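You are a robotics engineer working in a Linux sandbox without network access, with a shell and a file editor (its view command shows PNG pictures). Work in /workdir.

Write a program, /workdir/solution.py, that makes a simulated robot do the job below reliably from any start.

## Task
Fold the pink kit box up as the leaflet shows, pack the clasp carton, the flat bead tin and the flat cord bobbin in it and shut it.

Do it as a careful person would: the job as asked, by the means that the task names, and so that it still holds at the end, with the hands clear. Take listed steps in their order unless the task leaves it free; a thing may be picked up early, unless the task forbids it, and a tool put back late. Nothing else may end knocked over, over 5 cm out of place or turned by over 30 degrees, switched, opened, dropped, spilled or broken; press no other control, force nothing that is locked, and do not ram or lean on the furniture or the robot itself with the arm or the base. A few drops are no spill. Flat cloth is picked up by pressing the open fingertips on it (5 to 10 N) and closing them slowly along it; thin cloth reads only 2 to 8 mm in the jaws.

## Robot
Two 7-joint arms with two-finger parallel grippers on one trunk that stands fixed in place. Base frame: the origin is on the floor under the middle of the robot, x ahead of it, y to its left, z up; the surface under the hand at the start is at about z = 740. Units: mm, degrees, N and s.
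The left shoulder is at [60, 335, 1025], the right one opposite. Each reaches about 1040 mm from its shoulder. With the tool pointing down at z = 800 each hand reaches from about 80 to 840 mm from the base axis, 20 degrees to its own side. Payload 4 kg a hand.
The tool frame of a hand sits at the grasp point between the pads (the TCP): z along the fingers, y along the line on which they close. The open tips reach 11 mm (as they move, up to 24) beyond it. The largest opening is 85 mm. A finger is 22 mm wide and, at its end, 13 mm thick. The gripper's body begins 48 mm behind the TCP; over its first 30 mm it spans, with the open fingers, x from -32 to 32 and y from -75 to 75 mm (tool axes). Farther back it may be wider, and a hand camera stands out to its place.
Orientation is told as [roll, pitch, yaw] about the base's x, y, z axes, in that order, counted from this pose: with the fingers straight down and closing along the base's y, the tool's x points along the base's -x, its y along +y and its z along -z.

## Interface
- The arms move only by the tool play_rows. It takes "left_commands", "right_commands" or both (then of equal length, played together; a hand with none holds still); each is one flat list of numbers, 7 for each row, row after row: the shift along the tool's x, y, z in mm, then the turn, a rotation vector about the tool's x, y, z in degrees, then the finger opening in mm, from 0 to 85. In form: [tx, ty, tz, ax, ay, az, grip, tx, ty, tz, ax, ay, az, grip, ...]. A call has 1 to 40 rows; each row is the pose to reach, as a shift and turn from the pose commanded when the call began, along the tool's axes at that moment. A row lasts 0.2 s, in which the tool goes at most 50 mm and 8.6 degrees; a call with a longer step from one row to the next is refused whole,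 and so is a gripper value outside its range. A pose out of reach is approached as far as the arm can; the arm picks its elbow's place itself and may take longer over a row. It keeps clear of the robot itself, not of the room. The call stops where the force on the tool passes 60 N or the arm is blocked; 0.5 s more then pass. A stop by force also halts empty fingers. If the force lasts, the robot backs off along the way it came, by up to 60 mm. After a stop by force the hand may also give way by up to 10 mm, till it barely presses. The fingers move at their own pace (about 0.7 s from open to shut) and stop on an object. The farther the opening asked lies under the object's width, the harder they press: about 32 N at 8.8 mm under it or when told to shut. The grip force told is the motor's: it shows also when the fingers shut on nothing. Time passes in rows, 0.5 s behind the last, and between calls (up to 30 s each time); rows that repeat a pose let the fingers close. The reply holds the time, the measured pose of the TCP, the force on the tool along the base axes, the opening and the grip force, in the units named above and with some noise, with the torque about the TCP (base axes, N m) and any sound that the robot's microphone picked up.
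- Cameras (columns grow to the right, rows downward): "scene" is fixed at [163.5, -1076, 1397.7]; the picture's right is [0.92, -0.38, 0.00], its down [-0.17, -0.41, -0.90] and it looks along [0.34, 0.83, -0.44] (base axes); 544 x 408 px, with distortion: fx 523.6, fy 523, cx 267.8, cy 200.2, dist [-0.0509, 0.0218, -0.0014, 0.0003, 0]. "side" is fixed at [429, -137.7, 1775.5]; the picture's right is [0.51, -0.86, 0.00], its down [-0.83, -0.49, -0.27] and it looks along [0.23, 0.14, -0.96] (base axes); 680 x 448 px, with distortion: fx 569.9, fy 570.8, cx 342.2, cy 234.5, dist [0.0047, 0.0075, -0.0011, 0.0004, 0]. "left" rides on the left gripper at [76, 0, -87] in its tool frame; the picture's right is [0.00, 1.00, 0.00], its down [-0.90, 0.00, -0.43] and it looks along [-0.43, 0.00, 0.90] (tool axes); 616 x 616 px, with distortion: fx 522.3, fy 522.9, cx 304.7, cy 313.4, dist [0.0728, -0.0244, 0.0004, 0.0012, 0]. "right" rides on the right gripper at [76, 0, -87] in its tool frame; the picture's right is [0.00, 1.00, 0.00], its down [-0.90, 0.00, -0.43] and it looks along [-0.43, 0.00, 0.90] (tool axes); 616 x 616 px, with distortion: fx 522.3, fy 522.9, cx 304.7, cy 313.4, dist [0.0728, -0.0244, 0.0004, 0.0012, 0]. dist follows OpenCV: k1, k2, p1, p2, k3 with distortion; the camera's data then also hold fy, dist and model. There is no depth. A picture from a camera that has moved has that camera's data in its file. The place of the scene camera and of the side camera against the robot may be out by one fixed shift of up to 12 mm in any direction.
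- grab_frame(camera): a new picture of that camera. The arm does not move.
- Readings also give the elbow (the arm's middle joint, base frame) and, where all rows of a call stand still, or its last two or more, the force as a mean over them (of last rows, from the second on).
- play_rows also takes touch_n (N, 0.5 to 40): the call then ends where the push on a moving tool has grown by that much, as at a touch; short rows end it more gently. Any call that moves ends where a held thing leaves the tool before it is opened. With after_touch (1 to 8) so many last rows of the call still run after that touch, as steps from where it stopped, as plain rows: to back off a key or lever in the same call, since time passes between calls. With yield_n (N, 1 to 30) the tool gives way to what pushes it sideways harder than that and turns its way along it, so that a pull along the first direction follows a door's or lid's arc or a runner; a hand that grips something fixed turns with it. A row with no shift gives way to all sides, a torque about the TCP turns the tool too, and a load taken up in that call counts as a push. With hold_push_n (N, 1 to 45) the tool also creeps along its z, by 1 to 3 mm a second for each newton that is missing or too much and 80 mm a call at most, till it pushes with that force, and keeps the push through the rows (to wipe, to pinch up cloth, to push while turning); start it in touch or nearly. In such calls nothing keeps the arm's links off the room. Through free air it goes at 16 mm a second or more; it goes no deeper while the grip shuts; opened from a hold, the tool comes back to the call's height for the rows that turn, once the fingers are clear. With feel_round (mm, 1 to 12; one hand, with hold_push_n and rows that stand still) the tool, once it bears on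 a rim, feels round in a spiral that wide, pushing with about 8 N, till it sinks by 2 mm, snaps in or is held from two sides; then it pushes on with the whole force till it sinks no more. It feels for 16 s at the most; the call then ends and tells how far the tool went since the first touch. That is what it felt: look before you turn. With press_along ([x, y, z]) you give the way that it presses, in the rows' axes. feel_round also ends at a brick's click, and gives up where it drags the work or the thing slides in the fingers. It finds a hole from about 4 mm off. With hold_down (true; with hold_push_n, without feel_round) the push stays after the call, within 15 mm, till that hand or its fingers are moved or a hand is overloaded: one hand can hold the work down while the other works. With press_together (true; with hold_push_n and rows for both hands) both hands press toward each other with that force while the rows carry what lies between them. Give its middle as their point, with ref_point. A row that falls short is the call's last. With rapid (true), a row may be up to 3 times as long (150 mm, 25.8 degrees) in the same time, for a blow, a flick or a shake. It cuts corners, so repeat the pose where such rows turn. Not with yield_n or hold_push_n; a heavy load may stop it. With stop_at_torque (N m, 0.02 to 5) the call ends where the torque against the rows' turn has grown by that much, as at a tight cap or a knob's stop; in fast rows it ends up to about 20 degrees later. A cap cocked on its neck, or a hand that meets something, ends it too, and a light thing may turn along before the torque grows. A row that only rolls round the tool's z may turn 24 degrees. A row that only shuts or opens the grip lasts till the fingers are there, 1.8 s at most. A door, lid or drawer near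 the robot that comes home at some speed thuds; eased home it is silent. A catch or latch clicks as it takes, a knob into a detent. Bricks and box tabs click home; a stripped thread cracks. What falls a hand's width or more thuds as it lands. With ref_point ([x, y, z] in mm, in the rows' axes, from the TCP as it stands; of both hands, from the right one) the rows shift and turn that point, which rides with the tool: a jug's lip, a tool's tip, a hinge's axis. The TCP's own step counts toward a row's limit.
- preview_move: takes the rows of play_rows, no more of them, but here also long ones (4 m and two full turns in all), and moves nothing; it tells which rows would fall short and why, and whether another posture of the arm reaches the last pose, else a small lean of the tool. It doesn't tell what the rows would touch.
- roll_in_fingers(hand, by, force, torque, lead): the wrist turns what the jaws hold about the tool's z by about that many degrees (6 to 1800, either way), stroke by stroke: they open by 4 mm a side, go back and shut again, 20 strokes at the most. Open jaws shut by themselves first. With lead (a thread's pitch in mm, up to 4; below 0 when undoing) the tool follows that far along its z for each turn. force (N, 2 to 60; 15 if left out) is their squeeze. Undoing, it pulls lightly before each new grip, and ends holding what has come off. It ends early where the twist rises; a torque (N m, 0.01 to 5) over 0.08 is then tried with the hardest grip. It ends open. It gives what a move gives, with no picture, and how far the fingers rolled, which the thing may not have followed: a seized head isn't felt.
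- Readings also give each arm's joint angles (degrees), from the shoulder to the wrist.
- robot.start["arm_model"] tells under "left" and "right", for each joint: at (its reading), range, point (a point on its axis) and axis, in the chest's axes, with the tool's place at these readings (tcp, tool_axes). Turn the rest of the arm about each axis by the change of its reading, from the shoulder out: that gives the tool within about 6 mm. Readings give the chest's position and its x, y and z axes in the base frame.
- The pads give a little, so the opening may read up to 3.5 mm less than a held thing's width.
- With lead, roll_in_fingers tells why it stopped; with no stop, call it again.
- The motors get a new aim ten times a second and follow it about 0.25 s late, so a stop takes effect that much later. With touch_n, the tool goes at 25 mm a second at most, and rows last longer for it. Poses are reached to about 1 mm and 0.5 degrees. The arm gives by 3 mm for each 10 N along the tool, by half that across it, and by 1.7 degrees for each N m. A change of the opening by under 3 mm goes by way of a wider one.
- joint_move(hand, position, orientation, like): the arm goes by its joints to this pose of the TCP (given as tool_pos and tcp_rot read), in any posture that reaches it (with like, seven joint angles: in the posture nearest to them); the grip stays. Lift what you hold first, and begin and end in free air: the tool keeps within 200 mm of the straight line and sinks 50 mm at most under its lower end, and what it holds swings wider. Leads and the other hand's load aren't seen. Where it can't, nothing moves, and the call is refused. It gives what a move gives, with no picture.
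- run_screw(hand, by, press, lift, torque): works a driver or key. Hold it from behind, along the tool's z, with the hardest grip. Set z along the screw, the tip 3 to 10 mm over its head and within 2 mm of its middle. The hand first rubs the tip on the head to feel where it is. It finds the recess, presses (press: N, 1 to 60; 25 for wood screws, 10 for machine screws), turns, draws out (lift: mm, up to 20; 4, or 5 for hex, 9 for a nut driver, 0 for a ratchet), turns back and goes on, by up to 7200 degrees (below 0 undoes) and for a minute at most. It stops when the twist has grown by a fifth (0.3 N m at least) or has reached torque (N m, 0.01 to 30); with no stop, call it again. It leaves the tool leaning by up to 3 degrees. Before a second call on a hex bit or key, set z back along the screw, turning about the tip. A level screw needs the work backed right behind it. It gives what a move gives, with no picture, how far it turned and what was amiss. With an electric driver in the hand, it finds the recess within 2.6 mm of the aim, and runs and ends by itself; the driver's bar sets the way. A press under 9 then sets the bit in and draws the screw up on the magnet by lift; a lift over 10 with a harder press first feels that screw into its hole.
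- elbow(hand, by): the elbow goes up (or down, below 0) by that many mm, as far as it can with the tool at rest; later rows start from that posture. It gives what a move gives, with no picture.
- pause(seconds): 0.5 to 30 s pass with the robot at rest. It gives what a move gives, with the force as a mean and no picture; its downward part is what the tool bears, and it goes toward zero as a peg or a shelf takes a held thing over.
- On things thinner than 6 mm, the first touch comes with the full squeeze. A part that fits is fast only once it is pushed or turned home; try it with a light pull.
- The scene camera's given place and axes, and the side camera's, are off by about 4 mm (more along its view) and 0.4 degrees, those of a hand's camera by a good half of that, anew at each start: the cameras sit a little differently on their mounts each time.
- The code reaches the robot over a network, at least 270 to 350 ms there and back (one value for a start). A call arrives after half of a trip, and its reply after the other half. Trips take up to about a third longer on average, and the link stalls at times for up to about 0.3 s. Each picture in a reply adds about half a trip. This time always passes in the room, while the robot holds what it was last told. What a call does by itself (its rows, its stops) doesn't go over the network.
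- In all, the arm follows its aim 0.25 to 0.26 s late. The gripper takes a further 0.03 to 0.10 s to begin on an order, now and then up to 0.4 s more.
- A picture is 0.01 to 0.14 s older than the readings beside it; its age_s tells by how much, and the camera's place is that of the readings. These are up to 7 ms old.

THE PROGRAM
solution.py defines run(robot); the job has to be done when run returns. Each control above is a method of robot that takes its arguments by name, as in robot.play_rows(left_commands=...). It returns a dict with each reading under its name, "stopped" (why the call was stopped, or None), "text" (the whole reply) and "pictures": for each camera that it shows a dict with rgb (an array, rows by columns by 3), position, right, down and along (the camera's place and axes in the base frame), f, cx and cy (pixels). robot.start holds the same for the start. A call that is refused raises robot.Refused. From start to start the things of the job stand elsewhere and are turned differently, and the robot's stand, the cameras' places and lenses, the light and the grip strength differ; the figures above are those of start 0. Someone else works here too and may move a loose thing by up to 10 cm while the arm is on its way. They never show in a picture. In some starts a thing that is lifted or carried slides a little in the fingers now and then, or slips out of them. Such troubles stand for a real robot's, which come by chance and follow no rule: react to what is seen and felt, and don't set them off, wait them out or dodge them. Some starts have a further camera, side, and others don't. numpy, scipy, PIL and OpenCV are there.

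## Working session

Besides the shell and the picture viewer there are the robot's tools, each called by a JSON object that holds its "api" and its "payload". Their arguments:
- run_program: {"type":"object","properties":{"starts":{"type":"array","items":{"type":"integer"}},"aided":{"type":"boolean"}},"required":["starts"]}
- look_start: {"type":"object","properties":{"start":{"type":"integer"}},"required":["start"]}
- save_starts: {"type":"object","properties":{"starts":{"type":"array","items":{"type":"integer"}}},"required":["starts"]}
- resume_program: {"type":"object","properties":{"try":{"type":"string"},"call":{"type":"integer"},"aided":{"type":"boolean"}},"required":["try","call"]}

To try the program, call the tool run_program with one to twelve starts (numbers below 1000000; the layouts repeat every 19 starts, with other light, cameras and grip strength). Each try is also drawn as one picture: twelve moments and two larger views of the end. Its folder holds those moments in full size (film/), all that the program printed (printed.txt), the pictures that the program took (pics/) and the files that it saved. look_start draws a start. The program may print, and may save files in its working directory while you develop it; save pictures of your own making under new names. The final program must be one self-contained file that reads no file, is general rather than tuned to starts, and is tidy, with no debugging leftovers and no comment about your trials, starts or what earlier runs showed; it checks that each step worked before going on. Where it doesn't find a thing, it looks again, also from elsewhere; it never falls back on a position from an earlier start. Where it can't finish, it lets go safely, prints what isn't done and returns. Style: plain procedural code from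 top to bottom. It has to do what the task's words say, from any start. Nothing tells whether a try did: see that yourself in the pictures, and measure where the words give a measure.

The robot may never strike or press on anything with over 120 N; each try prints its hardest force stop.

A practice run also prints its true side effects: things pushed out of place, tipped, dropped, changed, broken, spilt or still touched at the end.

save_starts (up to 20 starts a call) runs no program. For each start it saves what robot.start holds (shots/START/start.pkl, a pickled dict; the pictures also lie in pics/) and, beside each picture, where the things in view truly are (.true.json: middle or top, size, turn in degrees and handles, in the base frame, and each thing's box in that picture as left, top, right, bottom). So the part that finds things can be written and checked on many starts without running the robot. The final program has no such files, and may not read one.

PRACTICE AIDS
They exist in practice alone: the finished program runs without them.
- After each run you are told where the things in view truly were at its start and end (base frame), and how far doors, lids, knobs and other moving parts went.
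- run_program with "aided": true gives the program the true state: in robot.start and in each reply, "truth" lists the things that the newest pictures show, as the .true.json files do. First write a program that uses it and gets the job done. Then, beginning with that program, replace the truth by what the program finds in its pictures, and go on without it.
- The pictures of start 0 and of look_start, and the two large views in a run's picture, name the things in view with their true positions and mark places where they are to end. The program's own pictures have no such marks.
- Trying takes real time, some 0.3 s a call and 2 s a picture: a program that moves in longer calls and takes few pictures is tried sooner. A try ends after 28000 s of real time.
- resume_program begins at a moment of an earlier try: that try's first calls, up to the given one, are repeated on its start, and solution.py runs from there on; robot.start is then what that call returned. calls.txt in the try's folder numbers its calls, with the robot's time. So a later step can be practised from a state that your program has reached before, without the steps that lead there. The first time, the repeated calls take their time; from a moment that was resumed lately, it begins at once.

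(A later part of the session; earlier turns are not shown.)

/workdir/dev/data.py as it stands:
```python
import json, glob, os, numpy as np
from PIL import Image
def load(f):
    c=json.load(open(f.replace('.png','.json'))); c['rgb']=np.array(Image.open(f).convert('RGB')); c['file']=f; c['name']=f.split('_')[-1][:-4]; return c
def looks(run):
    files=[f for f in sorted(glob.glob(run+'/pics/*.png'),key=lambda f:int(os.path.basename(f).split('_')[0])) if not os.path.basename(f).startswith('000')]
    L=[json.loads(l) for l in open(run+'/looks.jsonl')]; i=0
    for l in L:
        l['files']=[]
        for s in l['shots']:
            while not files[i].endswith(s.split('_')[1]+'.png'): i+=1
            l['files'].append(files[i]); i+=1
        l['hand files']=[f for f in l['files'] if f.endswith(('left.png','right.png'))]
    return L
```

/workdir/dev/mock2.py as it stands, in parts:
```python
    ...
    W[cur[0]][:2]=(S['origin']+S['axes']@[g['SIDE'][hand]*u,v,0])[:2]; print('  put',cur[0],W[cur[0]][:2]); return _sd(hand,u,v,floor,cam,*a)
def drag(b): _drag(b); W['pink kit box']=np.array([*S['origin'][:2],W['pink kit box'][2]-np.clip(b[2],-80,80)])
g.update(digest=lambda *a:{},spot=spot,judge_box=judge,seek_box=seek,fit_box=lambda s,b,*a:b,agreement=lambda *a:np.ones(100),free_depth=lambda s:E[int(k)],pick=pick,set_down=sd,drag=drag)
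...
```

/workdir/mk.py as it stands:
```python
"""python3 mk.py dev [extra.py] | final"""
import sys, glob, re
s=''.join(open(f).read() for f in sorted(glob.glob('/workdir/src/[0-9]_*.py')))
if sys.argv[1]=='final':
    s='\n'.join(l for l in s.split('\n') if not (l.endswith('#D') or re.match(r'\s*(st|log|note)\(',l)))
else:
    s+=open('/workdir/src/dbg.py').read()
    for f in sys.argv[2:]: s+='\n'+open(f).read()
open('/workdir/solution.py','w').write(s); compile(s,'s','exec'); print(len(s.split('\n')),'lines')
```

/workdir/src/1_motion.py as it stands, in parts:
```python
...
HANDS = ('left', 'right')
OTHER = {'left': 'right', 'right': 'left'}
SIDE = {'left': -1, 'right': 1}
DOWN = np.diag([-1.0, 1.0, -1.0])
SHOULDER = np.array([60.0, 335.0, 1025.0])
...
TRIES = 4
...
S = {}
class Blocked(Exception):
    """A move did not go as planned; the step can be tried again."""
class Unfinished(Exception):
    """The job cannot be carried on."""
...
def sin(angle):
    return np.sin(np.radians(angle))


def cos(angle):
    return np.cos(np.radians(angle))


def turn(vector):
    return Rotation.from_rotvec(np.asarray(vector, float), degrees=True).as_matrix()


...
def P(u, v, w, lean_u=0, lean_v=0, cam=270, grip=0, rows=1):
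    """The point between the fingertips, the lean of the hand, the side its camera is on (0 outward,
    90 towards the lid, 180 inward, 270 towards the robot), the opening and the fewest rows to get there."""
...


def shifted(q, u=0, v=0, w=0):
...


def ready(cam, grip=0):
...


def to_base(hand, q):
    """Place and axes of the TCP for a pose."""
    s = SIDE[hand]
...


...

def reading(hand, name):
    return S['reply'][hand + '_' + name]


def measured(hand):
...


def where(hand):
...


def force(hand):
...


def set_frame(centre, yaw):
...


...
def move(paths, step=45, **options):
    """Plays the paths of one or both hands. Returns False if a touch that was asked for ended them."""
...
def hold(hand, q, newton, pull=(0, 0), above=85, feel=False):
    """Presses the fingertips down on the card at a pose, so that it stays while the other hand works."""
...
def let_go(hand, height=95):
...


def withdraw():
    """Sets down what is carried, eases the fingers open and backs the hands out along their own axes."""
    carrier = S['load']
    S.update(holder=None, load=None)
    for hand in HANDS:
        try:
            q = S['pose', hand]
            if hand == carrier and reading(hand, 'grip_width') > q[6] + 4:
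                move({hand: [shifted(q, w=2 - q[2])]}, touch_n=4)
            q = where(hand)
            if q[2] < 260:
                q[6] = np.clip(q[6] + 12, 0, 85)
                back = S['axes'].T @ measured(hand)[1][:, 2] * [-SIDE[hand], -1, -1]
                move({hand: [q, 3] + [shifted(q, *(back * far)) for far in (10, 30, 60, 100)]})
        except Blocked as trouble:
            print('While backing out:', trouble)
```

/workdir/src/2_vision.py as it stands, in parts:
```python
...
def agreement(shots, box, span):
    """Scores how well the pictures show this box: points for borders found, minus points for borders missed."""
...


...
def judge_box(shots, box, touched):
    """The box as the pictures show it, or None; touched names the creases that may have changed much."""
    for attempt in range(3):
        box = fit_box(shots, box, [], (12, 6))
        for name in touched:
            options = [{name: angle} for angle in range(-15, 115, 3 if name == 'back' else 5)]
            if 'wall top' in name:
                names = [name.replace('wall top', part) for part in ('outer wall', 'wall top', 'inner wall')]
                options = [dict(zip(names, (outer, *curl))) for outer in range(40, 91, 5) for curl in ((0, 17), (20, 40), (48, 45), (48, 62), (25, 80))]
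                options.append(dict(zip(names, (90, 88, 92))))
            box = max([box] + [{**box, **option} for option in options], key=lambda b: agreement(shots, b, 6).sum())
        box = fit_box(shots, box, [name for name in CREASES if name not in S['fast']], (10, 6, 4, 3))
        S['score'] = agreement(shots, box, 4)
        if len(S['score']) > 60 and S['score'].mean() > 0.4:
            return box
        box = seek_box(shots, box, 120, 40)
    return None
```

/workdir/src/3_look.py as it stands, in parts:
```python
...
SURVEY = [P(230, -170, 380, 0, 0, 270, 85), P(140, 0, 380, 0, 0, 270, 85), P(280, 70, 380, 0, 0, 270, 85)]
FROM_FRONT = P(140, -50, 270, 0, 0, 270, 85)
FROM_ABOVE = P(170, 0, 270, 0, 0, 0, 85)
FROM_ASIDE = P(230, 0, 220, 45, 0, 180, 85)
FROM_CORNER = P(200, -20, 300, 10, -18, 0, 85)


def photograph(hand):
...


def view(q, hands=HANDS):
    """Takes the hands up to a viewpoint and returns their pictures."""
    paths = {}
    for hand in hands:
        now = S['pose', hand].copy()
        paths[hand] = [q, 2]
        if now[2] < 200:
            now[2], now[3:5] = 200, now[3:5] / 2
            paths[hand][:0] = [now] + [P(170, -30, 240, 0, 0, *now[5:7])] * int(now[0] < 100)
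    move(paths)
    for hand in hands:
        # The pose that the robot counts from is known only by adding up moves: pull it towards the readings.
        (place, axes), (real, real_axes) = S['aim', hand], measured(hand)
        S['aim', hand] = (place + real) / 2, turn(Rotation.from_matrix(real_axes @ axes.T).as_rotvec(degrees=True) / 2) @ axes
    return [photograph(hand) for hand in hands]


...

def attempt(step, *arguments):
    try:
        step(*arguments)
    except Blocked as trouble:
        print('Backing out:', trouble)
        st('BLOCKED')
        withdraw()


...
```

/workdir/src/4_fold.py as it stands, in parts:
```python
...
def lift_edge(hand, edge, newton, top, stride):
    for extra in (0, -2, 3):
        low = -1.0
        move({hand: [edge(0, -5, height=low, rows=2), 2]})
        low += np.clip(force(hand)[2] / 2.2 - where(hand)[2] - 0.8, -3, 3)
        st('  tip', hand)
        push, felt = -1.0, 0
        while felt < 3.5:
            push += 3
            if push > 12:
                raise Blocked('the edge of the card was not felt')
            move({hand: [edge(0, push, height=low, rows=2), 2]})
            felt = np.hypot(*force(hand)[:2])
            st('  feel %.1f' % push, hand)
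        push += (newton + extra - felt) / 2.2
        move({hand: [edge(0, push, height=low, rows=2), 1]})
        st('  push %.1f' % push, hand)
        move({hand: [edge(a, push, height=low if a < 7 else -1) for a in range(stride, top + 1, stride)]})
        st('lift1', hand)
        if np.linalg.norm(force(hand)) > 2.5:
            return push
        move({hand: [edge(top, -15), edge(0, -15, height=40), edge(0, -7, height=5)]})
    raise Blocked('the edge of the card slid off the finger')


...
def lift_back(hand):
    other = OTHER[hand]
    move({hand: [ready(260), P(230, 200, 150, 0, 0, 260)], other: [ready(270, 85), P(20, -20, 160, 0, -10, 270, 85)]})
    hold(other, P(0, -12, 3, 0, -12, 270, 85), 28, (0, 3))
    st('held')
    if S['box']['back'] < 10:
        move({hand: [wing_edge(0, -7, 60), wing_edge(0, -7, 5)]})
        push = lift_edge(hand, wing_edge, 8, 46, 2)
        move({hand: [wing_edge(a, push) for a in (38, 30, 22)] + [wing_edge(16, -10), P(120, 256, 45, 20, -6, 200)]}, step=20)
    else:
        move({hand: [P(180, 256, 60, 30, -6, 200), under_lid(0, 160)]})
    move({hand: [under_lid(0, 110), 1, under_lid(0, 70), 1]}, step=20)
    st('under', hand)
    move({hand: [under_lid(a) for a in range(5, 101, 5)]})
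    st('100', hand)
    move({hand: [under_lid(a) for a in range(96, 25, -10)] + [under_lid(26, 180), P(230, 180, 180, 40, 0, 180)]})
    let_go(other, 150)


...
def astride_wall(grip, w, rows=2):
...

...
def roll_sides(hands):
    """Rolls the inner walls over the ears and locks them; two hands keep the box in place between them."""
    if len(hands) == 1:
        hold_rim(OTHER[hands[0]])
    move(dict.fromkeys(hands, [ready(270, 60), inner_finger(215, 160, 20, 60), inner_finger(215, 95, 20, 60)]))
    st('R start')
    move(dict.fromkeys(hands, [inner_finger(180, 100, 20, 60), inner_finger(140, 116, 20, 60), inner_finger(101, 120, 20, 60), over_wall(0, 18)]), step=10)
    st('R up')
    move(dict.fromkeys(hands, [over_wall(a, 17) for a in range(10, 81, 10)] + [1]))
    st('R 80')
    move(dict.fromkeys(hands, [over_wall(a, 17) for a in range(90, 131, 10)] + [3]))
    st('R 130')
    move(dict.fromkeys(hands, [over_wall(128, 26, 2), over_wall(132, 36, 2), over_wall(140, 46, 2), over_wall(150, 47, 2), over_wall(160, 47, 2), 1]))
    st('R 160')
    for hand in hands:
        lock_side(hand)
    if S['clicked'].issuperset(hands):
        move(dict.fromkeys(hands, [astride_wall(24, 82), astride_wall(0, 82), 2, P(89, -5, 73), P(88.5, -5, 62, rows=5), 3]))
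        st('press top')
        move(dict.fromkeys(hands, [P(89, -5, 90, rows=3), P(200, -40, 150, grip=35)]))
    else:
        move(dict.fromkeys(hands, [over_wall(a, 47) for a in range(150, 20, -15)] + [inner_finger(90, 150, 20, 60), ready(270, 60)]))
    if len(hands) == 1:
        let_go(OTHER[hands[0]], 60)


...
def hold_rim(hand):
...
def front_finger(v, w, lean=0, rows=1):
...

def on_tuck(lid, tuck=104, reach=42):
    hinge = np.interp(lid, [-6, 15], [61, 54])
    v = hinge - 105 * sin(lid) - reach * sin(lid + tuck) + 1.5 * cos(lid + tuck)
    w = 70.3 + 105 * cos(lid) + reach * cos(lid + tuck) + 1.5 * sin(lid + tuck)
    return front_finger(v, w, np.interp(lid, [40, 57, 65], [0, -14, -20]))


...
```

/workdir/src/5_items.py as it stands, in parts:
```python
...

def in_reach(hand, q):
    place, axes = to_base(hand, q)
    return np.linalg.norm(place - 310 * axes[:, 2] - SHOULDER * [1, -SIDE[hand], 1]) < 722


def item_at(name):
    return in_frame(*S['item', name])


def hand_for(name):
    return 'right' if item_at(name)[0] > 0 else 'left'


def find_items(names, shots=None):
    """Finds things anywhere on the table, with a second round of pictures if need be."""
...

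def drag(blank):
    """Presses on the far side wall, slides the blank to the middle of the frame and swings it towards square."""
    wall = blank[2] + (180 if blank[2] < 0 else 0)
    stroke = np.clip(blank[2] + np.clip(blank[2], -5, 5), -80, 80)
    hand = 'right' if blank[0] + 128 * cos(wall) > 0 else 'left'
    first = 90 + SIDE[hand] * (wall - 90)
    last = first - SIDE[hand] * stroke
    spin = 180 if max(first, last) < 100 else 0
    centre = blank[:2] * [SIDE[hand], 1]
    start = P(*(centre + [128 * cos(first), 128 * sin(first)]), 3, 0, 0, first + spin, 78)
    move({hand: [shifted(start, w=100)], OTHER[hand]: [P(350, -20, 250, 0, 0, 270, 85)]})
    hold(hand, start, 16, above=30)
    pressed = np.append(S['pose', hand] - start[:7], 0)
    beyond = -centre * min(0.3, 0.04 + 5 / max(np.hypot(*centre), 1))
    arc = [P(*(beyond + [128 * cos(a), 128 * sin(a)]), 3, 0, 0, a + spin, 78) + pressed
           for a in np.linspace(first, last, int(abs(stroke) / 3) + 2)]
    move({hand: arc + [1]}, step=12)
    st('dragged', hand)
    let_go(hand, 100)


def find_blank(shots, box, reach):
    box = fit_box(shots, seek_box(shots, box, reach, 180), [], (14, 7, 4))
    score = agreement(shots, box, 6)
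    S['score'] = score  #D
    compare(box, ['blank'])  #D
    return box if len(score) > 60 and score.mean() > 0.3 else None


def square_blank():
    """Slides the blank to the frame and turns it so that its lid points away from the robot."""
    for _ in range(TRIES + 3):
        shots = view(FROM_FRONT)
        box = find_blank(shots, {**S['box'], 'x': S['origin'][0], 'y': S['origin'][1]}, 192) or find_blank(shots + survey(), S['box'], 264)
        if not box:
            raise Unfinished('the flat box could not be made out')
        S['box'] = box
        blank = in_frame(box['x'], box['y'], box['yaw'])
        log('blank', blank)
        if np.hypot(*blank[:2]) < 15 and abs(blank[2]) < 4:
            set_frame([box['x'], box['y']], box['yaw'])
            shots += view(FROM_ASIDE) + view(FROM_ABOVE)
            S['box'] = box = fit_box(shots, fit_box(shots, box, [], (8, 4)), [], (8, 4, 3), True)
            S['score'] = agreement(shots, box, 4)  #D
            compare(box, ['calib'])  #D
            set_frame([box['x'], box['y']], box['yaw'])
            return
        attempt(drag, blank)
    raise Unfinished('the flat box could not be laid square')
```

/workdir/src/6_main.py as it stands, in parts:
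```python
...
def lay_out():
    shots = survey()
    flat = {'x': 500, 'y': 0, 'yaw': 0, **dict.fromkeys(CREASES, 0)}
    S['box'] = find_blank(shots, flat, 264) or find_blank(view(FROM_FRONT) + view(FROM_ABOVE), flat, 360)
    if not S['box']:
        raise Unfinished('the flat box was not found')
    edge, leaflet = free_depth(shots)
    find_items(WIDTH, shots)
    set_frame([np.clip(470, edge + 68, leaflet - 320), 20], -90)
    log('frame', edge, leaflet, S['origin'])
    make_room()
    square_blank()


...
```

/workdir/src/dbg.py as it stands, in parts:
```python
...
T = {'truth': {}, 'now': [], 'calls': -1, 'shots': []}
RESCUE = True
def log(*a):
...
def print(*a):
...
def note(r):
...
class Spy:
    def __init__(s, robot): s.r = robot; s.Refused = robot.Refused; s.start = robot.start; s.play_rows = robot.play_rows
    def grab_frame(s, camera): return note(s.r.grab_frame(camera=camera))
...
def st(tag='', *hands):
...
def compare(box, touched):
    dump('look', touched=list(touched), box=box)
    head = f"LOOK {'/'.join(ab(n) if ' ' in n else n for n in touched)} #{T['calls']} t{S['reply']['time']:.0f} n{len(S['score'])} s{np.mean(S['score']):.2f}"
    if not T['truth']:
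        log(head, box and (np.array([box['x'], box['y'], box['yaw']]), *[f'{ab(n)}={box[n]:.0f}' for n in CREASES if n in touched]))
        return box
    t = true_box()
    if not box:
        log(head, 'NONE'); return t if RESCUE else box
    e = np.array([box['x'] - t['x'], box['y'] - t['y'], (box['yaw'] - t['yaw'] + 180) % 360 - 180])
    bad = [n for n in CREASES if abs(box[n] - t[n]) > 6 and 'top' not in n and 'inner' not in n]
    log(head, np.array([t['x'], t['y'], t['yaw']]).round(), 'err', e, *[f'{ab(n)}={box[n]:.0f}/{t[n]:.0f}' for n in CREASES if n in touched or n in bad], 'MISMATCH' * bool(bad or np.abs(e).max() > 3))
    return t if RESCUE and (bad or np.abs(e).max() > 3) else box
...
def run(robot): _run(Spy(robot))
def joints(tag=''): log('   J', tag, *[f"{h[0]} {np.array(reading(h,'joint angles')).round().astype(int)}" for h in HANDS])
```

```bash
cd /workdir && python3 - <<'E'
def sub(f,*pairs):
    p='/workdir/src/'+f; s=open(p).read()
    for a,b in zip(pairs[::2],pairs[1::2]):
        assert s.count(a)==1,(f,a,s.count(a)); s=s.replace(a,b)
    open(p,'w').write(s)
open('/workdir/dev/sub.py','w').write('''def sub(f,*pairs):
    p='/workdir/src/'+f; s=open(p).read()
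    for a,b in zip(pairs[::2],pairs[1::2]):
        assert s.count(a)==1,(f,a,s.count(a)); s=s.replace(a,b)
    open(p,'w').write(s)
def swap(f,start,end,new):
    p='/workdir/src/'+f; s=open(p).read(); a=s.index(start); b=s.index(end,a) if end else len(s)
    open(p,'w').write(s[:a]+new+s[b:])
''')
exec(open('/workdir/dev/sub.py').read())
sub('5_items.py','''def in_reach(hand, q):
    place, axes = to_base(hand, q)
    return np.linalg.norm(place - 310 * axes[:, 2] - SHOULDER * [1, -SIDE[hand], 1]) < 722


''','')
sub('1_motion.py','''def reading(hand, name):''','''def in_reach(hand, q):
    place, axes = to_base(hand, q)
    return np.linalg.norm(place - 310 * axes[:, 2] - SHOULDER * [1, -SIDE[hand], 1]) < 722


def within_reach(hand, q):
    """The pose, leant towards the robot as far as the arm needs it."""
    q = list(q)
    while q[4] > -45 and not in_reach(hand, q):
        q[4] -= 3
    return q


def reading(hand, name):''')
swap('1_motion.py','def withdraw',None,'''def withdraw():
    """Sets down what is carried, eases the fingers open and backs the hands out along their own axes."""
    carrier = S['load']
    S.update(holder=None, load=None)
    for hand in HANDS:
        try:
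            q = S['pose', hand]
            if hand == carrier and reading(hand, 'grip_width') > q[6] + 4:
                if q[2] > 75:
                    q = P(270, -10, q[2], 0, 0, *q[5:7])
                    move({hand: [q]}, step=30)
                move({hand: [shifted(q, w=2 - q[2])]}, touch_n=4)
            q = where(hand)
            if q[2] < 260:
                q[6] = np.clip(q[6] + 12, 0, 85)
                back = S['axes'].T @ measured(hand)[1][:, 2] * [-SIDE[hand], -1, -1]
                move({hand: [q, 3] + [within_reach(hand, shifted(q, *(back * far))) for far in (10, 30, 60, 100)]})
        except Blocked as trouble:
            print('While backing out:', trouble)
''')
swap('3_look.py','def view(','def attempt','''def unwind(hand):
    """Turning the hand round near the shoulder winds the arm up by and by; this brings its posture back."""
    joints = reading(hand, 'joint angles')
    if abs(joints[0]) < 70 and -110 < joints[2] < 20:
        return
    q = P(*SURVEY[1][:5], 135, 85)
    move({hand: [q]})
    place, axes = to_base(hand, q)
    try:
        S['reply'] = S['robot'].joint_move(hand=hand, position=place.tolist(), like=[0, 30, -45, 65, 20, 95, 0],
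                                           orientation=Rotation.from_matrix(axes @ DOWN).as_euler('xyz', degrees=True).tolist())
        note(S['reply'])
        joints_log('unwound')  #D
    except S['robot'].Refused as refusal:
        print('The arm keeps its posture:', refusal)
    S['aim', hand] = measured(hand)


def view(q, hands=HANDS):
    """Takes the hands up to a viewpoint and returns their pictures."""
    paths = {}
    for hand in hands:
        now = S['pose', hand].copy()
        paths[hand] = [q, 2]
        if now[2] < 200:
            now[2], now[3:5] = 200, now[3:5] / 2
            paths[hand][:0] = [within_reach(hand, now)] + [P(170, -30, 240, 0, 0, *now[5:7])] * int(now[0] < 100)
    move(paths)
    for hand in hands:
        # The pose that the robot counts from is known only by adding up moves: pull it towards the readings.
        (place, axes), (real, real_axes) = S['aim', hand], measured(hand)
        S['aim', hand] = (place + real) / 2, turn(Rotation.from_matrix(real_axes @ axes.T).as_rotvec(degrees=True) / 2) @ axes
    joints_log()  #D
    return [photograph(hand) for hand in hands]


def survey():
    return [shot for q in SURVEY for shot in view(q)]


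def look(touched=()):
    """Finds where the box stands and how its creases are bent, from further viewpoints if need be."""
    shots = view(FROM_LOW) if 'lid' in touched else []
    for q in (FROM_CORNER, FROM_ABOVE, FROM_FRONT, SURVEY[1]):
        shots += view(q)
        box = judge_box(shots, S['box'], touched)
        box = compare(box, touched)  #D
        if box:
            S['box'] = box
            set_frame([box['x'], box['y']], box['yaw'])
            for hand in HANDS:
                unwind(hand)
            return
    raise Unfinished('the box could not be made out')


''')
sub('3_look.py','FROM_CORNER = P(200, -20, 300, 10, -18, 0, 85)\n','FROM_CORNER = P(190, -12, 295, 9, -17, 0, 85)\nFROM_LOW = P(250, 0, 150, 72, 0, 180, 85)\n')
sub('2_vision.py','''            box = max([box] +''','''            if name == 'lid':
                options = [{'lid': lid, 'tuck': tuck} for lid in range(1, 92, 5) for tuck in (10, 50, 90)]
            box = max([box] +''',
'''        S['score'] = agreement(shots, box, 4)
        if len(S['score']) > 60 and S['score'].mean() > 0.4:''','''        box['lid'] = min(box['lid'], 92)
        score = agreement(shots, box, 4)
        S['score'] = score  #D
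        if len(score) > 60 and score.mean() > 0.5:''')
sub('4_fold.py','for extra in (0, -2, 3):','for extra in (0, 3, -2):',
'move({hand: [edge(top, -15), edge(0, -15, height=40), edge(0, -7, height=5)]})','move({hand: [edge(top, -12), edge(12, -9), edge(0, -7, height=5)]})',
'wing_edge, 8, 46','wing_edge, 11, 46',
'[astride_wall(24, 82), astride_wall(0, 82), 2,','[astride_wall(24, 84), 3, astride_wall(0, 84), 3,')
swap('4_fold.py','def on_tuck',None,'''def on_tuck(lid, tuck, reach=42):
    """The front finger on the tuck flap, so far from its crease; the lid's angle counts from upright."""
    hinge = np.interp(lid, [-6, 15], [61, 54])
    v = hinge - 105 * sin(lid) - reach * sin(lid + tuck) + 1.5 * cos(lid + tuck)
    w = 70.3 + 105 * cos(lid) + reach * cos(lid + tuck) + 1.5 * sin(lid + tuck)
    return front_finger(v, w, np.interp(lid, [38, 57, 65], [0, -14, -20]))


def tuck_in(hand):
    """One finger bends the tuck flap and leads it in behind the front wall; the other pushes the lid after it."""
    lid, tuck = S['box']['back'] + S['box']['lid'] - 90, S['box']['tuck']
    bent = min(lid + 3, 46)
    first = on_tuck(lid, tuck, 50)
    move({hand: [P(220, 20, 260, 0, 0, 0, 58), shifted(first, w=260 - first[2]), shifted(first, w=16), 1]})
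    move({hand: [on_tuck(*x) for x in np.linspace([lid, tuck, 50], [bent, 105, 42], 9)] + [1]})
    st('tuck down')
    move({hand: [on_tuck(a, 106) for a in np.arange(bent, 48, 4)]})
    st('lid 46')
    for bend in (108, 114, 120):
        move({hand: [on_tuck(a, bend) for a in (49, 52, 54, 56, 58, 60, 62, 63)] + [2]})
        st('lid 63')
        if force(hand)[2] < 7:
            break
        move({hand: [on_tuck(a, bend) for a in (58, 53, 48)]})
    else:
        raise Blocked('the tuck flap met the rim of the front wall')
    move({hand: [front_finger(v, w, lean) for v, w, lean in ((-54, 74, -19), (-56, 73, -15), (-57, 73, -10))] + [1]})
    st('guide')
    move({hand: [front_finger(-58, 73, -5), front_finger(-60, 72), front_finger(-66, 70), front_finger(-70, 65, rows=3), 5]})
    st('lid shut')
    move({hand: [front_finger(-70, w) for w in (75, 85, 105)] + [3]}, step=5)
    st('lid free', hand)


def shut_lid(hand):
    hold_rim(OTHER[hand])
    if S['box']['lid'] < 68:
        tuck_in(hand)
    else:
        move({hand: [ready(0), P(0, -36, 160, cam=0), P(0, -36, 100, cam=0), P(0, -36, 61, cam=0, rows=8), 5]})
        st('press', hand)
        move({hand: [P(0, -36, 80, cam=0, rows=4), P(0, -36, 130, cam=0)]})
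    let_go(OTHER[hand], 60)
''')
swap('5_items.py','def drag(','def find_blank','''def drag(blank):
    """Presses on the far side wall, slides the blank to the middle of the frame and swings it towards square."""
    wall = blank[2] + (180 if blank[2] < 0 else 0)
    hand = 'right' if blank[0] + 128 * cos(wall) > 0 else 'left'
    first = 90 + SIDE[hand] * (wall - 90)
    swing = -SIDE[hand] * np.clip(blank[2], -52, 52)
    # The card creeps under the fingertips, so they turn further than it has to.
    spin = 1.55 * swing
    cam = first + (180 if max(first, first + spin) < 100 else 0)
    centre = blank[:2] * [SIDE[hand], 1]
    start = P(*(centre + [128 * cos(first), 128 * sin(first)]), 3, 0, 0, cam, 78)
    move({hand: [shifted(start, w=100)], OTHER[hand]: [P(350, -20, 250, 0, 0, 270, 85)]})
    hold(hand, start, 16, above=30)
    pressed = np.append(S['pose', hand] - start[:7], 0)
    beyond = -centre * min(0.3, 0.04 + 5 / max(np.hypot(*centre), 1))
    arc = [P(*(beyond + [128 * cos(first + t * swing), 128 * sin(first + t * swing)]), 3, 0, 0, cam + t * spin, 78) + pressed
           for t in np.linspace(0, 1, int(abs(spin) / 3) + 2)]
    move({hand: arc + [1]}, step=12)
    st('dragged', hand)
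    let_go(hand, 100)


''')
sub('5_items.py','for _ in range(TRIES + 3):','for _ in range(10):','if np.hypot(*blank[:2]) < 15 and abs(blank[2]) < 4:','if all(np.abs(blank) < [20, 8, 3.5]):')
sub('6_main.py','np.clip(470, edge + 68, leaflet - 320)','np.clip(470, edge + 61, leaflet - 310)')
sub('dbg.py',"def joints(tag='')","def joints_log(tag='')","s.play_rows = robot.play_rows","s.play_rows = robot.play_rows; s.joint_move = getattr(robot, 'joint_move', None)",
"and 'top' not in n and 'inner' not in n]","and 'top' not in n and 'inner' not in n and not ('ear' in n and t[n] < 0) and not (t['lid'] > 80 and n != 'lid')]")
E
python3 mk.py dev; for k in 2 9 15; do python3 dev/mock2.py $k 2>&1 | tail -4; done; grep -n "lid\|tuck" runs/045_start18/calls.txt | head -3; sed -n 360,368p runs/045_start18/calls.txt
```

```text
1372 lines
  put clasp carton [400.  20.]
Backing out: the tuck flap met the rim of the front wall
Done: the box is folded, packed and shut.
2 ok 270 calls 56 pics 801 s
  put clasp carton [477.  20.]
Backing out: the tuck flap met the rim of the front wall
Done: the box is folded, packed and shut.
9 ok 270 calls 56 pics 806 s
  put clasp carton [446.  20.]
Backing out: the tuck flap met the rim of the front wall
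Done: the box is folded, packed and shut.
15 ok 270 calls 56 pics 820 s
360 939.4 s play_rows
361 947.5 s play_rows
362 947.9 s grab_frame
363 948.5 s grab_frame
364 950.7 s play_rows
365 951.0 s grab_frame
366 951.7 s grab_frame
367 954.8 s play_rows
368 957.1 s play_rows
```

```bash
cd /workdir && sed -i 's/^RESCUE = True/RESCUE = False/' src/dbg.py && python3 mk.py dev
cat > r.sh <<'E'
cd /workdir; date; n=${1:-$(ls runs|tail -1|cut -c1-3)}; for d in runs/${n}_*; do echo "== $d lifts $(grep -c lift1 $d/log.txt) locks $(grep -c '  lock' $d/log.txt) drags $(grep -c dragged $d/log.txt) looks $(grep -c ^LOOK $d/log.txt) unw $(grep -c unwound $d/log.txt)"; grep -E "^(PRINT|END|    !!)|MISMATCH|NONE" $d/log.txt | grep -vE "left tool|click, click|LOOK blank|Done:" | sed 's/, approached as far as the arm can//; s/(1 is at the shoulder)//' | cut -c1-170 | head -${2:-12}; done
E
```

```text
1372 lines
```

{"api": "run_program", "payload": {"starts": [40,47,56,45,46,41,50,52,55,39], "aided": true}}

```text
start 40: the program ran to its end; ended at 972 s after 343 calls; force stops 0; side effects: none; picture: runs/047_start40/film.png
truly, at the start (base frame, mm): pink kit box middle [406.0, 30.0, 741.0], turned -127.0 degrees; clasp carton middle [641.0, -303.0, 748.0], turned -119.0 degrees; pink kit box inside top [409.0, 28.0, 743.0], turned -127.0 degrees; flat bead tin middle [475.0, -295.0, 748.0], turned 73.0 degrees; flat cord bobbin middle [518.0, 296.0, 748.0], turned -6.0 degrees; pink kit box right lid wing middle [480.0, -162.0, 741.0], turned to 0.0 degrees (shut 90.0, open 0.0); pink kit box right back ear middle [406.0, -113.0, 741.0], turned to 0.0 degrees (shut 90.0, open 0.0); pink kit box tuck flap middle [612.0, -127.0, 741.0], turned to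 -0.0 degrees (shut 90.0, open 0.0); pink kit box lid middle [546.0, -77.0, 741.0], turned to -0.0 degrees (shut 90.0, open 0.0); pink kit box back wall middle [477.0, -24.0, 741.0], turned to -0.0 degrees (shut 90.0, open 0.0); pink kit box left front ear middle [406.0, 173.0, 741.0], turned to -0.0 degrees (shut 90.0, open 0.0); pink kit box left outer wall middle [484.0, 132.0, 741.0], turned to -0.0 degrees (shut 90.0, open 0.0); pink kit box left wall top middle [507.0, 162.0, 741.0], turned to 0.0 degrees (shut 90.0, open 0.0); pink kit box right outer wall middle [329.0, -72.0, 741.0], turned to -0.0 degrees (shut 90.0, open 0.0); pink kit box right wall top middle [306.0, -102.0, 741.0], turned to 0.0 degrees (shut 90.0, open 0.0); pink kit box right inner wall middle [283.0, -131.0, 741.0], turned to 0.0 degrees (shut 90.0, open 0.0)
truly, at the end (base frame, mm): pink kit box middle [419.0, 18.0, 741.0], turned -91.0 degrees; pink kit box inside top [423.0, 18.0, 743.0], turned -91.0 degrees; flat bead tin middle [442.0, 0.0, 751.0], turned 73.0 degrees; pink kit box right wall top middle [418.0, -72.0, 810.0], turned to 91.5 degrees (shut 90.0, open 0.0); pink kit box left wall top middle [421.0, 108.0, 811.0], turned to 88.2 degrees (shut 90.0, open 0.0); pink kit box right lid wing middle [420.0, -64.0, 783.0], turned to 90.8 degrees (shut 90.0, open 0.0); pink kit box left lid wing middle [422.0, 99.0, 783.0], turned to 91.8 degrees (shut 90.0, open 0.0); pink kit box right outer wall middle [418.0, -76.0, 776.0], turned to 89.6 degrees (shut 90.0, open 0.0); pink kit box left outer wall middle [421.0, 112.0, 776.0], turned to 89.6 degrees (shut 90.0, open 0.0); pink kit box right front ear middle [385.0, -72.0, 777.0], turned to 89.7 degrees (shut 90.0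, open 0.0); pink kit box left front ear middle [387.0, 109.0, 777.0], turned to 89.4 degrees (shut 90.0, open 0.0); pink kit box right inner wall middle [418.0, -68.0, 776.0], turned to 87.9 degrees (shut 90.0, open 0.0); pink kit box left inner wall middle [420.0, 104.0, 777.0], turned to 91.2 degrees (shut 90.0, open 0.0); pink kit box right back ear middle [447.0, -73.0, 774.0], turned to 89.5 degrees (shut 90.0, open 0.0); pink kit box left back ear middle [450.0, 108.0, 774.0], turned to 89.5 degrees (shut 90.0, open 0.0); pink kit box lid middle [419.0, 18.0, 808.0], turned to 91.4 degrees (shut 90.0, open 0.0)
truly, parts that move: pink kit box right lid wing turns from 90 (shut) to 0 (open) degrees: 0 at the start, 0 to 164.5 on the way, 90.8 at the end; pink kit box right back ear turns from 90 (shut) to 0 (open) degrees: 0 at the start, -26.3 to 159.7 on the way, 89.5 at the end; pink kit box tuck flap turns from 90 (shut) to 0 (open) degrees: -0 at the start, -0 to 104.8 on the way, 88.1 at the end; pink kit box lid turns from 90 (shut) to 0 (open) degrees: -0 at the start, -1.6 to 91.4 on the way, 91.4 at the end; pink kit box back wall turns from 90 (shut) to 0 (open) degrees: -0 at the start, -0 to 147.5 on the way, 86 at the end; pink kit box left front ear turns from 90 (shut) to 0 (open) degrees: -0 at the start, -32.5 to 163.1 on the way, 89.4 at the end; pink kit box left outer wall turns from 90 (shut) to 0 (open) degrees: -0 at the start, -0.9 to 90.6 on the way, 89.6 at the end; pink kit box left wall top turns from 90 (shut) to 0 (open) degrees: 0 at the start, -1 to 94.1 on the way, 88.2 at the end
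Done: the box is folded, packed and shut.

start 47: the program ran to its end; ended at 1007 s after 362 calls; force stops 0; side effects: none; picture: runs/047_start47/film.png
truly, at the start (base frame, mm): pink kit box middle [585.0, 52.0, 741.0], turned -110.0 degrees; clasp carton middle [801.0, -266.0, 748.0], turned 17.0 degrees; pink kit box inside top [589.0, 50.0, 743.0], turned -110.0 degrees; flat bead tin middle [632.0, -271.0, 748.0], turned -167.0 degrees; flat cord bobbin middle [802.0, 279.0, 748.0], turned -94.0 degrees; pink kit box left front ear middle [543.0, 188.0, 741.0], turned to -0.0 degrees (shut 90.0, open 0.0); pink kit box front wall middle [503.0, 82.0, 741.0], turned to 0.0 degrees (shut 90.0, open 0.0); pink kit box left outer wall middle [629.0, 172.0, 741.0], turned to -0.0 degrees (shut 90.0, open 0.0); pink kit box left wall top middle [642.0, 207.0, 741.0], turned to 0.0 degrees (shut 90.0, open 0.0); pink kit box right inner wall middle [516.0, -139.0, 741.0], turned to 0.0 degrees (shut 90.0, open 0.0); pink kit box left inner wall middle [655.0, 242.0, 741.0], turned to 0.0 degrees (shut 90.0, open 0.0); pink kit box right wall top middle [529.0, -104.0, 741.0], turned to 0.0 degrees (shut 90.0, open 0.0); pink kit box right outer wall middle [542.0, -69.0, 741.0], turned to -0.0 degrees (shut 90.0, open 0.0); pink kit box left back ear middle [706.0, 129.0, 741.0], turned to 0.0 degrees (shut 90.0, open 0.0); pink kit box right back ear middle [628.0, -85.0, 741.0], turned to 0.0 degrees (shut 90.0, open 0.0); pink kit box right front ear middle [465.0, -26.0, 741.0], turned to -0.0 degrees (shut 90.0, open 0.0)
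truly, at the end (base frame, mm): pink kit box middle [518.0, 22.0, 741.0], turned -91.0 degrees; clasp carton middle [496.0, 23.0, 751.0], turned -90.0 degrees; pink kit box inside top [522.0, 22.0, 743.0], turned -91.0 degrees; flat bead tin middle [543.0, 4.0, 751.0], turned -167.0 degrees; flat cord bobbin middle [546.0, 78.0, 751.0], turned -102.0 degrees; pink kit box right wall top middle [517.0, -68.0, 811.0], turned to 86.5 degrees (shut 90.0, open 0.0); pink kit box left wall top middle [519.0, 112.0, 811.0], turned to 87.3 degrees (shut 90.0, open 0.0); pink kit box right lid wing middle [519.0, -59.0, 783.0], turned to 92.0 degrees (shut 90.0, open 0.0); pink kit box left lid wing middle [521.0, 104.0, 783.0], turned to 90.3 degrees (shut 90.0, open 0.0); pink kit box right outer wall middle [517.0, -71.0, 776.0], turned to 89.6 degrees (shut 90.0, open 0.0); pink kit box left outer wall middle [519.0, 116.0, 776.0], turned to 89.6 degrees (shut 90.0, open 0.0); pink kit box right front ear middle [484.0, -68.0, 777.0], turned to 89.6 degrees (shut 90.0, open 0.0); pink kit box left front ear middle [486.0, 112.0, 777.0], turned to 89.4 degrees (shut 90.0, open 0.0); pink kit box right inner wall middle [517.0, -64.0, 777.0], turned to 92.9 degrees (shut 90.0, open 0.0); pink kit box left inner wall middle [519.0, 108.0, 777.0], turned to 92.1 degrees (shut 90.0, open 0.0); pink kit box right back ear middle [547.0, -68.0, 774.0], turned to 89.5 degrees (shut 90.0, open 0.0)
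truly, parts that move: pink kit box left front ear turns from 90 (shut) to 0 (open) degrees: -0 at the start, -29.1 to 161.1 on the way, 89.4 at the end; pink kit box front wall turns from 90 (shut) to 0 (open) degrees: 0 at the start, -1.8 to 147.6 on the way, 84.5 at the end; pink kit box left outer wall turns from 90 (shut) to 0 (open) degrees: -0 at the start, -1 to 90.7 on the way, 89.6 at the end; pink kit box left wall top turns from 90 (shut) to 0 (open) degrees: 0 at the start, -1 to 93.1 on the way, 87.3 at the end; pink kit box right inner wall turns from 90 (shut) to 0 (open) degrees: 0 at the start, 0 to 109.3 on the way, 92.9 at the end; pink kit box left inner wall turns from 90 (shut) to 0 (open) degrees: 0 at the start, -0.1 to 109.9 on the way, 92.1 at the end; pink kit box right wall top turns from 90 (shut) to 0 (open) degrees: 0 at the start, -1 to 93.3 on the way, 86.5 at the end; pink kit box right outer wall turns from 90 (shut) to 0 (open) degrees: -0 at the start, -1 to 90.9 on the way, 89.6 at the end
Done: the box is folded, packed and shut.

start 56: the program ran to its end; ended at 909 s after 331 calls; force stops 0; side effects: none; picture: runs/047_start56/film.png
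truly, at the start (base frame, mm): pink kit box middle [464.0, -50.0, 741.0], turned -88.0 degrees; clasp carton middle [706.0, -337.0, 748.0], turned 125.0 degrees; pink kit box inside top [468.0, -49.0, 743.0], turned -88.0 degrees; flat bead tin middle [619.0, -238.0, 748.0], turned -6.0 degrees; flat cord bobbin middle [652.0, 243.0, 748.0], turned 74.0 degrees; pink kit box right inner wall middle [472.0, -253.0, 741.0], turned to 0.0 degrees (shut 90.0, open 0.0); pink kit box left wall top middle [457.0, 116.0, 741.0], turned to 0.0 degrees (shut 90.0, open 0.0); pink kit box right wall top middle [471.0, -215.0, 741.0], turned to 0.0 degrees (shut 90.0, open 0.0); pink kit box left inner wall middle [455.0, 153.0, 741.0], turned to 0.0 degrees (shut 90.0, open 0.0); pink kit box left outer wall middle [458.0, 78.0, 741.0], turned to -0.0 degrees (shut 90.0, open 0.0); pink kit box right outer wall middle [469.0, -178.0, 741.0], turned to -0.0 degrees (shut 90.0, open 0.0); pink kit box left front ear middle [372.0, 60.0, 741.0], turned to -0.0 degrees (shut 90.0, open 0.0); pink kit box right back ear middle [555.0, -160.0, 741.0], turned to 0.0 degrees (shut 90.0, open 0.0); pink kit box left back ear middle [546.0, 68.0, 741.0], turned to 0.0 degrees (shut 90.0, open 0.0); pink kit box right front ear middle [381.0, -167.0, 741.0], turned to -0.0 degrees (shut 90.0, open 0.0); pink kit box right lid wing middle [643.0, -150.0, 741.0], turned to 0.0 degrees (shut 90.0, open 0.0)
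truly, at the end (base frame, mm): pink kit box middle [465.0, 16.0, 741.0], turned -90.0 degrees; clasp carton middle [440.0, 15.0, 751.0], turned -90.0 degrees; pink kit box inside top [469.0, 16.0, 743.0], turned -90.0 degrees; flat bead tin middle [490.0, -2.0, 751.0], turned -6.0 degrees; flat cord bobbin middle [489.0, 70.0, 751.0], turned 76.0 degrees; pink kit box left wall top middle [464.0, 106.0, 811.0], turned to 88.1 degrees (shut 90.0, open 0.0); pink kit box right wall top middle [465.0, -75.0, 811.0], turned to 87.8 degrees (shut 90.0, open 0.0); pink kit box left lid wing middle [466.0, 97.0, 783.0], turned to 91.9 degrees (shut 90.0, open 0.0); pink kit box right lid wing middle [467.0, -66.0, 783.0], turned to 89.8 degrees (shut 90.0, open 0.0); pink kit box left outer wall middle [464.0, 109.0, 776.0], turned to 89.6 degrees (shut 90.0, open 0.0); pink kit box right outer wall middle [465.0, -78.0, 776.0], turned to 89.6 degrees (shut 90.0, open 0.0); pink kit box left front ear middle [431.0, 106.0, 777.0], turned to 89.4 degrees (shut 90.0, open 0.0); pink kit box right front ear middle [432.0, -75.0, 777.0], turned to 89.6 degrees (shut 90.0, open 0.0); pink kit box left inner wall middle [464.0, 102.0, 777.0], turned to 91.3 degrees (shut 90.0, open 0.0); pink kit box right inner wall middle [465.0, -71.0, 777.0], turned to 91.6 degrees (shut 90.0, open 0.0); pink kit box left back ear middle [494.0, 106.0, 774.0], turned to 89.5 degrees (shut 90.0, open 0.0)
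truly, parts that move: pink kit box right inner wall turns from 90 (shut) to 0 (open) degrees: 0 at the start, 0 to 109.6 on the way, 91.6 at the end; pink kit box left wall top turns from 90 (shut) to 0 (open) degrees: 0 at the start, -1 to 94.3 on the way, 88.1 at the end; pink kit box right wall top turns from 90 (shut) to 0 (open) degrees: 0 at the start, -1.1 to 94.4 on the way, 87.8 at the end; pink kit box left inner wall turns from 90 (shut) to 0 (open) degrees: 0 at the start, -0.1 to 109.5 on the way, 91.3 at the end; pink kit box left outer wall turns from 90 (shut) to 0 (open) degrees: -0 at the start, -1.1 to 90.8 on the way, 89.6 at the end; pink kit box right outer wall turns from 90 (shut) to 0 (open) degrees: -0 at the start, -1 to 90.7 on the way, 89.6 at the end; pink kit box left front ear turns from 90 (shut) to 0 (open) degrees: -0 at the start, -27.9 to 164.1 on the way, 89.4 at the end; pink kit box right back ear turns from 90 (shut) to 0 (open) degrees: 0 at the start, -25.4 to 161 on the way, 89.5 at the end
Done: the box is folded, packed and shut.

start 45: the program ran to its end; ended at 1102 s after 398 calls; force stops 0; side effects: none; picture: runs/047_start45/film.png
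truly, at the start (base frame, mm): pink kit box middle [588.0, 13.0, 741.0], turned -121.0 degrees; clasp carton middle [737.0, -338.0, 748.0], turned 85.0 degrees; pink kit box inside top [592.0, 11.0, 743.0], turned -121.0 degrees; flat bead tin middle [610.0, -256.0, 748.0], turned -35.0 degrees; flat cord bobbin middle [802.0, 137.0, 748.0], turned -24.0 degrees; pink kit box left front ear middle [572.0, 155.0, 741.0], turned to -0.0 degrees (shut 90.0, open 0.0); pink kit box front wall middle [513.0, 58.0, 741.0], turned to 0.0 degrees (shut 90.0, open 0.0); pink kit box left outer wall middle [654.0, 122.0, 741.0], turned to -0.0 degrees (shut 90.0, open 0.0); pink kit box left wall top middle [674.0, 155.0, 741.0], turned to 0.0 degrees (shut 90.0, open 0.0); pink kit box left inner wall middle [693.0, 187.0, 741.0], turned to 0.0 degrees (shut 90.0, open 0.0); pink kit box right front ear middle [455.0, -40.0, 741.0], turned to -0.0 degrees (shut 90.0, open 0.0); pink kit box right inner wall middle [484.0, -161.0, 741.0], turned to 0.0 degrees (shut 90.0, open 0.0); pink kit box left back ear middle [721.0, 66.0, 741.0], turned to 0.0 degrees (shut 90.0, open 0.0); pink kit box back wall middle [664.0, -33.0, 741.0], turned to -0.0 degrees (shut 90.0, open 0.0); pink kit box right outer wall middle [522.0, -97.0, 741.0], turned to -0.0 degrees (shut 90.0, open 0.0); pink kit box right wall top middle [503.0, -129.0, 741.0], turned to 0.0 degrees (shut 90.0, open 0.0)
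truly, at the end (base frame, mm): pink kit box middle [515.0, 25.0, 741.0], turned -90.0 degrees; clasp carton middle [492.0, 27.0, 751.0], turned 90.0 degrees; pink kit box inside top [519.0, 25.0, 743.0], turned -90.0 degrees; flat bead tin middle [542.0, 10.0, 751.0], turned -36.0 degrees; flat cord bobbin middle [537.0, 81.0, 751.0], turned -19.0 degrees; pink kit box right wall top middle [515.0, -65.0, 811.0], turned to 87.8 degrees (shut 90.0, open 0.0); pink kit box left wall top middle [514.0, 115.0, 811.0], turned to 85.6 degrees (shut 90.0, open 0.0); pink kit box right lid wing middle [519.0, -57.0, 783.0], turned to 91.1 degrees (shut 90.0, open 0.0); pink kit box right outer wall middle [515.0, -69.0, 776.0], turned to 89.6 degrees (shut 90.0, open 0.0); pink kit box left lid wing middle [519.0, 107.0, 783.0], turned to 89.7 degrees (shut 90.0, open 0.0); pink kit box right front ear middle [481.0, -65.0, 777.0], turned to 89.4 degrees (shut 90.0, open 0.0); pink kit box left outer wall middle [514.0, 118.0, 776.0], turned to 89.6 degrees (shut 90.0, open 0.0); pink kit box right inner wall middle [515.0, -62.0, 777.0], turned to 91.6 degrees (shut 90.0, open 0.0); pink kit box left front ear middle [481.0, 115.0, 777.0], turned to 89.4 degrees (shut 90.0, open 0.0); pink kit box left inner wall middle [514.0, 111.0, 777.0], turned to 93.8 degrees (shut 90.0, open 0.0); pink kit box right back ear middle [546.0, -65.0, 775.0], turned to 89.5 degrees (shut 90.0, open 0.0)
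truly, parts that move: pink kit box left front ear turns from 90 (shut) to 0 (open) degrees: -0 at the start, -27.9 to 158.6 on the way, 89.4 at the end; pink kit box front wall turns from 90 (shut) to 0 (open) degrees: 0 at the start, -0.7 to 147.2 on the way, 83.6 at the end; pink kit box left outer wall turns from 90 (shut) to 0 (open) degrees: -0 at the start, -1 to 90.9 on the way, 89.6 at the end; pink kit box left wall top turns from 90 (shut) to 0 (open) degrees: 0 at the start, -1 to 93.6 on the way, 85.6 at the end; pink kit box left inner wall turns from 90 (shut) to 0 (open) degrees: 0 at the start, -0.1 to 109.9 on the way, 93.8 at the end; pink kit box right front ear turns from 90 (shut) to 0 (open) degrees: -0 at the start, -27.9 to 163.1 on the way, 89.4 at the end; pink kit box right inner wall turns from 90 (shut) to 0 (open) degrees: 0 at the start, 0 to 109.7 on the way, 91.6 at the end; pink kit box left back ear turns from 90 (shut) to 0 (open) degrees: 0 at the start, -22.8 to 159.1 on the way, 89.5 at the end
Done: the box is folded, packed and shut.

start 46: the program ran to its end; ended at 10 s after 7 calls; force stops 0; side effects: none; picture: runs/047_start46/film.png
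truly, at the start (base frame, mm): pink kit box middle [535.0, -21.0, 741.0], turned -72.0 degrees; clasp carton middle [824.0, -261.0, 748.0], turned -53.0 degrees; pink kit box inside top [539.0, -20.0, 743.0], turned -72.0 degrees; flat bead tin middle [572.0, -312.0, 748.0], turned 43.0 degrees; flat cord bobbin middle [659.0, 308.0, 748.0], turned -132.0 degrees; pink kit box right inner wall middle [598.0, -214.0, 741.0], turned to 0.0 degrees (shut 90.0, open 0.0); pink kit box right wall top middle [586.0, -179.0, 741.0], turned to 0.0 degrees (shut 90.0, open 0.0); pink kit box right front ear middle [487.0, -156.0, 741.0], turned to -0.0 degrees (shut 90.0, open 0.0); pink kit box right outer wall middle [575.0, -143.0, 741.0], turned to -0.0 degrees (shut 90.0, open 0.0); pink kit box left inner wall middle [473.0, 172.0, 741.0], turned to 0.0 degrees (shut 90.0, open 0.0); pink kit box left wall top middle [484.0, 137.0, 741.0], turned to 0.0 degrees (shut 90.0, open 0.0); pink kit box left outer wall middle [496.0, 101.0, 741.0], turned to -0.0 degrees (shut 90.0, open 0.0); pink kit box left back ear middle [583.0, 114.0, 741.0], turned to 0.0 degrees (shut 90.0, open 0.0); pink kit box right back ear middle [653.0, -102.0, 741.0], turned to 0.0 degrees (shut 90.0, open 0.0); pink kit box left front ear middle [417.0, 61.0, 741.0], turned to -0.0 degrees (shut 90.0, open 0.0); pink kit box front wall middle [451.0, -48.0, 741.0], turned to 0.0 degrees (shut 90.0, open 0.0)
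truly, at the end (base frame, mm): pink kit box middle [535.0, -21.0, 741.0], turned -72.0 degrees; clasp carton middle [824.0, -261.0, 748.0], turned -53.0 degrees; pink kit box inside top [539.0, -20.0, 743.0], turned -72.0 degrees; flat bead tin middle [572.0, -312.0, 748.0], turned 43.0 degrees; flat cord bobbin middle [659.0, 308.0, 748.0], turned -132.0 degrees; pink kit box right inner wall middle [598.0, -214.0, 741.0], turned to 0.0 degrees (shut 90.0, open 0.0); pink kit box right wall top middle [586.0, -179.0, 741.0], turned to 0.0 degrees (shut 90.0, open 0.0); pink kit box left inner wall middle [473.0, 172.0, 741.0], turned to 0.0 degrees (shut 90.0, open 0.0); pink kit box left wall top middle [484.0, 137.0, 741.0], turned to 0.0 degrees (shut 90.0, open 0.0); pink kit box left back ear middle [583.0, 114.0, 741.0], turned to 0.0 degrees (shut 90.0, open 0.0); pink kit box right outer wall middle [575.0, -143.0, 741.0], turned to -0.0 degrees (shut 90.0, open 0.0); pink kit box right front ear middle [487.0, -156.0, 741.0], turned to -0.0 degrees (shut 90.0, open 0.0); pink kit box left lid wing middle [669.0, 135.0, 741.0], turned to 0.0 degrees (shut 90.0, open 0.0); pink kit box left outer wall middle [496.0, 101.0, 741.0], turned to -0.0 degrees (shut 90.0, open 0.0); pink kit box right back ear middle [653.0, -102.0, 741.0], turned to 0.0 degrees (shut 90.0, open 0.0)
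truly, parts that move: pink kit box right inner wall turns from 90 (shut) to 0 (open) degrees: 0 at the start, 0 to 0 on the way, 0 at the end; pink kit box right wall top turns from 90 (shut) to 0 (open) degrees: 0 at the start, 0 to 0 on the way, 0 at the end; pink kit box right front ear turns from 90 (shut) to 0 (open) degrees: -0 at the start, -0 to -0 on the way, -0 at the end; pink kit box right outer wall turns from 90 (shut) to 0 (open) degrees: -0 at the start, -0 to -0 on the way, -0 at the end; pink kit box left inner wall turns from 90 (shut) to 0 (open) degrees: 0 at the start, 0 to 0 on the way, 0 at the end; pink kit box left wall top turns from 90 (shut) to 0 (open) degrees: 0 at the start, 0 to 0 on the way, 0 at the end; pink kit box left outer wall turns from 90 (shut) to 0 (open) degrees: -0 at the start, -0 to -0 on the way, -0 at the end; pink kit box left back ear turns from 90 (shut) to 0 (open) degrees: 0 at the start, 0 to 0 on the way, 0 at the end
Stopped, because a pose was out of reach. Not done: folding the box up, packing the flat cord bobbin, packing the flat bead tin, packing the clasp carton, shutting the box.

start 41: the program ran to its end; ended at 1094 s after 379 calls; force stops 0; side effects: none; picture: runs/047_start41/film.png
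truly, at the start (base frame, mm): pink kit box middle [418.0, -125.0, 741.0], turned -80.0 degrees; clasp carton middle [596.0, -345.0, 748.0], turned 156.0 degrees; pink kit box inside top [422.0, -125.0, 743.0], turned -80.0 degrees; flat bead tin middle [709.0, -220.0, 748.0], turned -113.0 degrees; flat cord bobbin middle [576.0, 147.0, 748.0], turned 82.0 degrees; pink kit box right inner wall middle [454.0, -325.0, 741.0], turned to 0.0 degrees (shut 90.0, open 0.0); pink kit box left lid wing middle [572.0, 11.0, 741.0], turned to 0.0 degrees (shut 90.0, open 0.0); pink kit box left back ear middle [484.0, 2.0, 741.0], turned to 0.0 degrees (shut 90.0, open 0.0); pink kit box right wall top middle [448.0, -289.0, 741.0], turned to 0.0 degrees (shut 90.0, open 0.0); pink kit box right back ear middle [524.0, -222.0, 741.0], turned to 0.0 degrees (shut 90.0, open 0.0); pink kit box left wall top middle [389.0, 38.0, 741.0], turned to 0.0 degrees (shut 90.0, open 0.0); pink kit box right outer wall middle [441.0, -251.0, 741.0], turned to -0.0 degrees (shut 90.0, open 0.0); pink kit box left inner wall middle [383.0, 74.0, 741.0], turned to 0.0 degrees (shut 90.0, open 0.0); pink kit box left outer wall middle [396.0, 1.0, 741.0], turned to -0.0 degrees (shut 90.0, open 0.0); pink kit box lid middle [591.0, -95.0, 741.0], turned to -0.0 degrees (shut 90.0, open 0.0); pink kit box right lid wing middle [610.0, -200.0, 741.0], turned to 0.0 degrees (shut 90.0, open 0.0)
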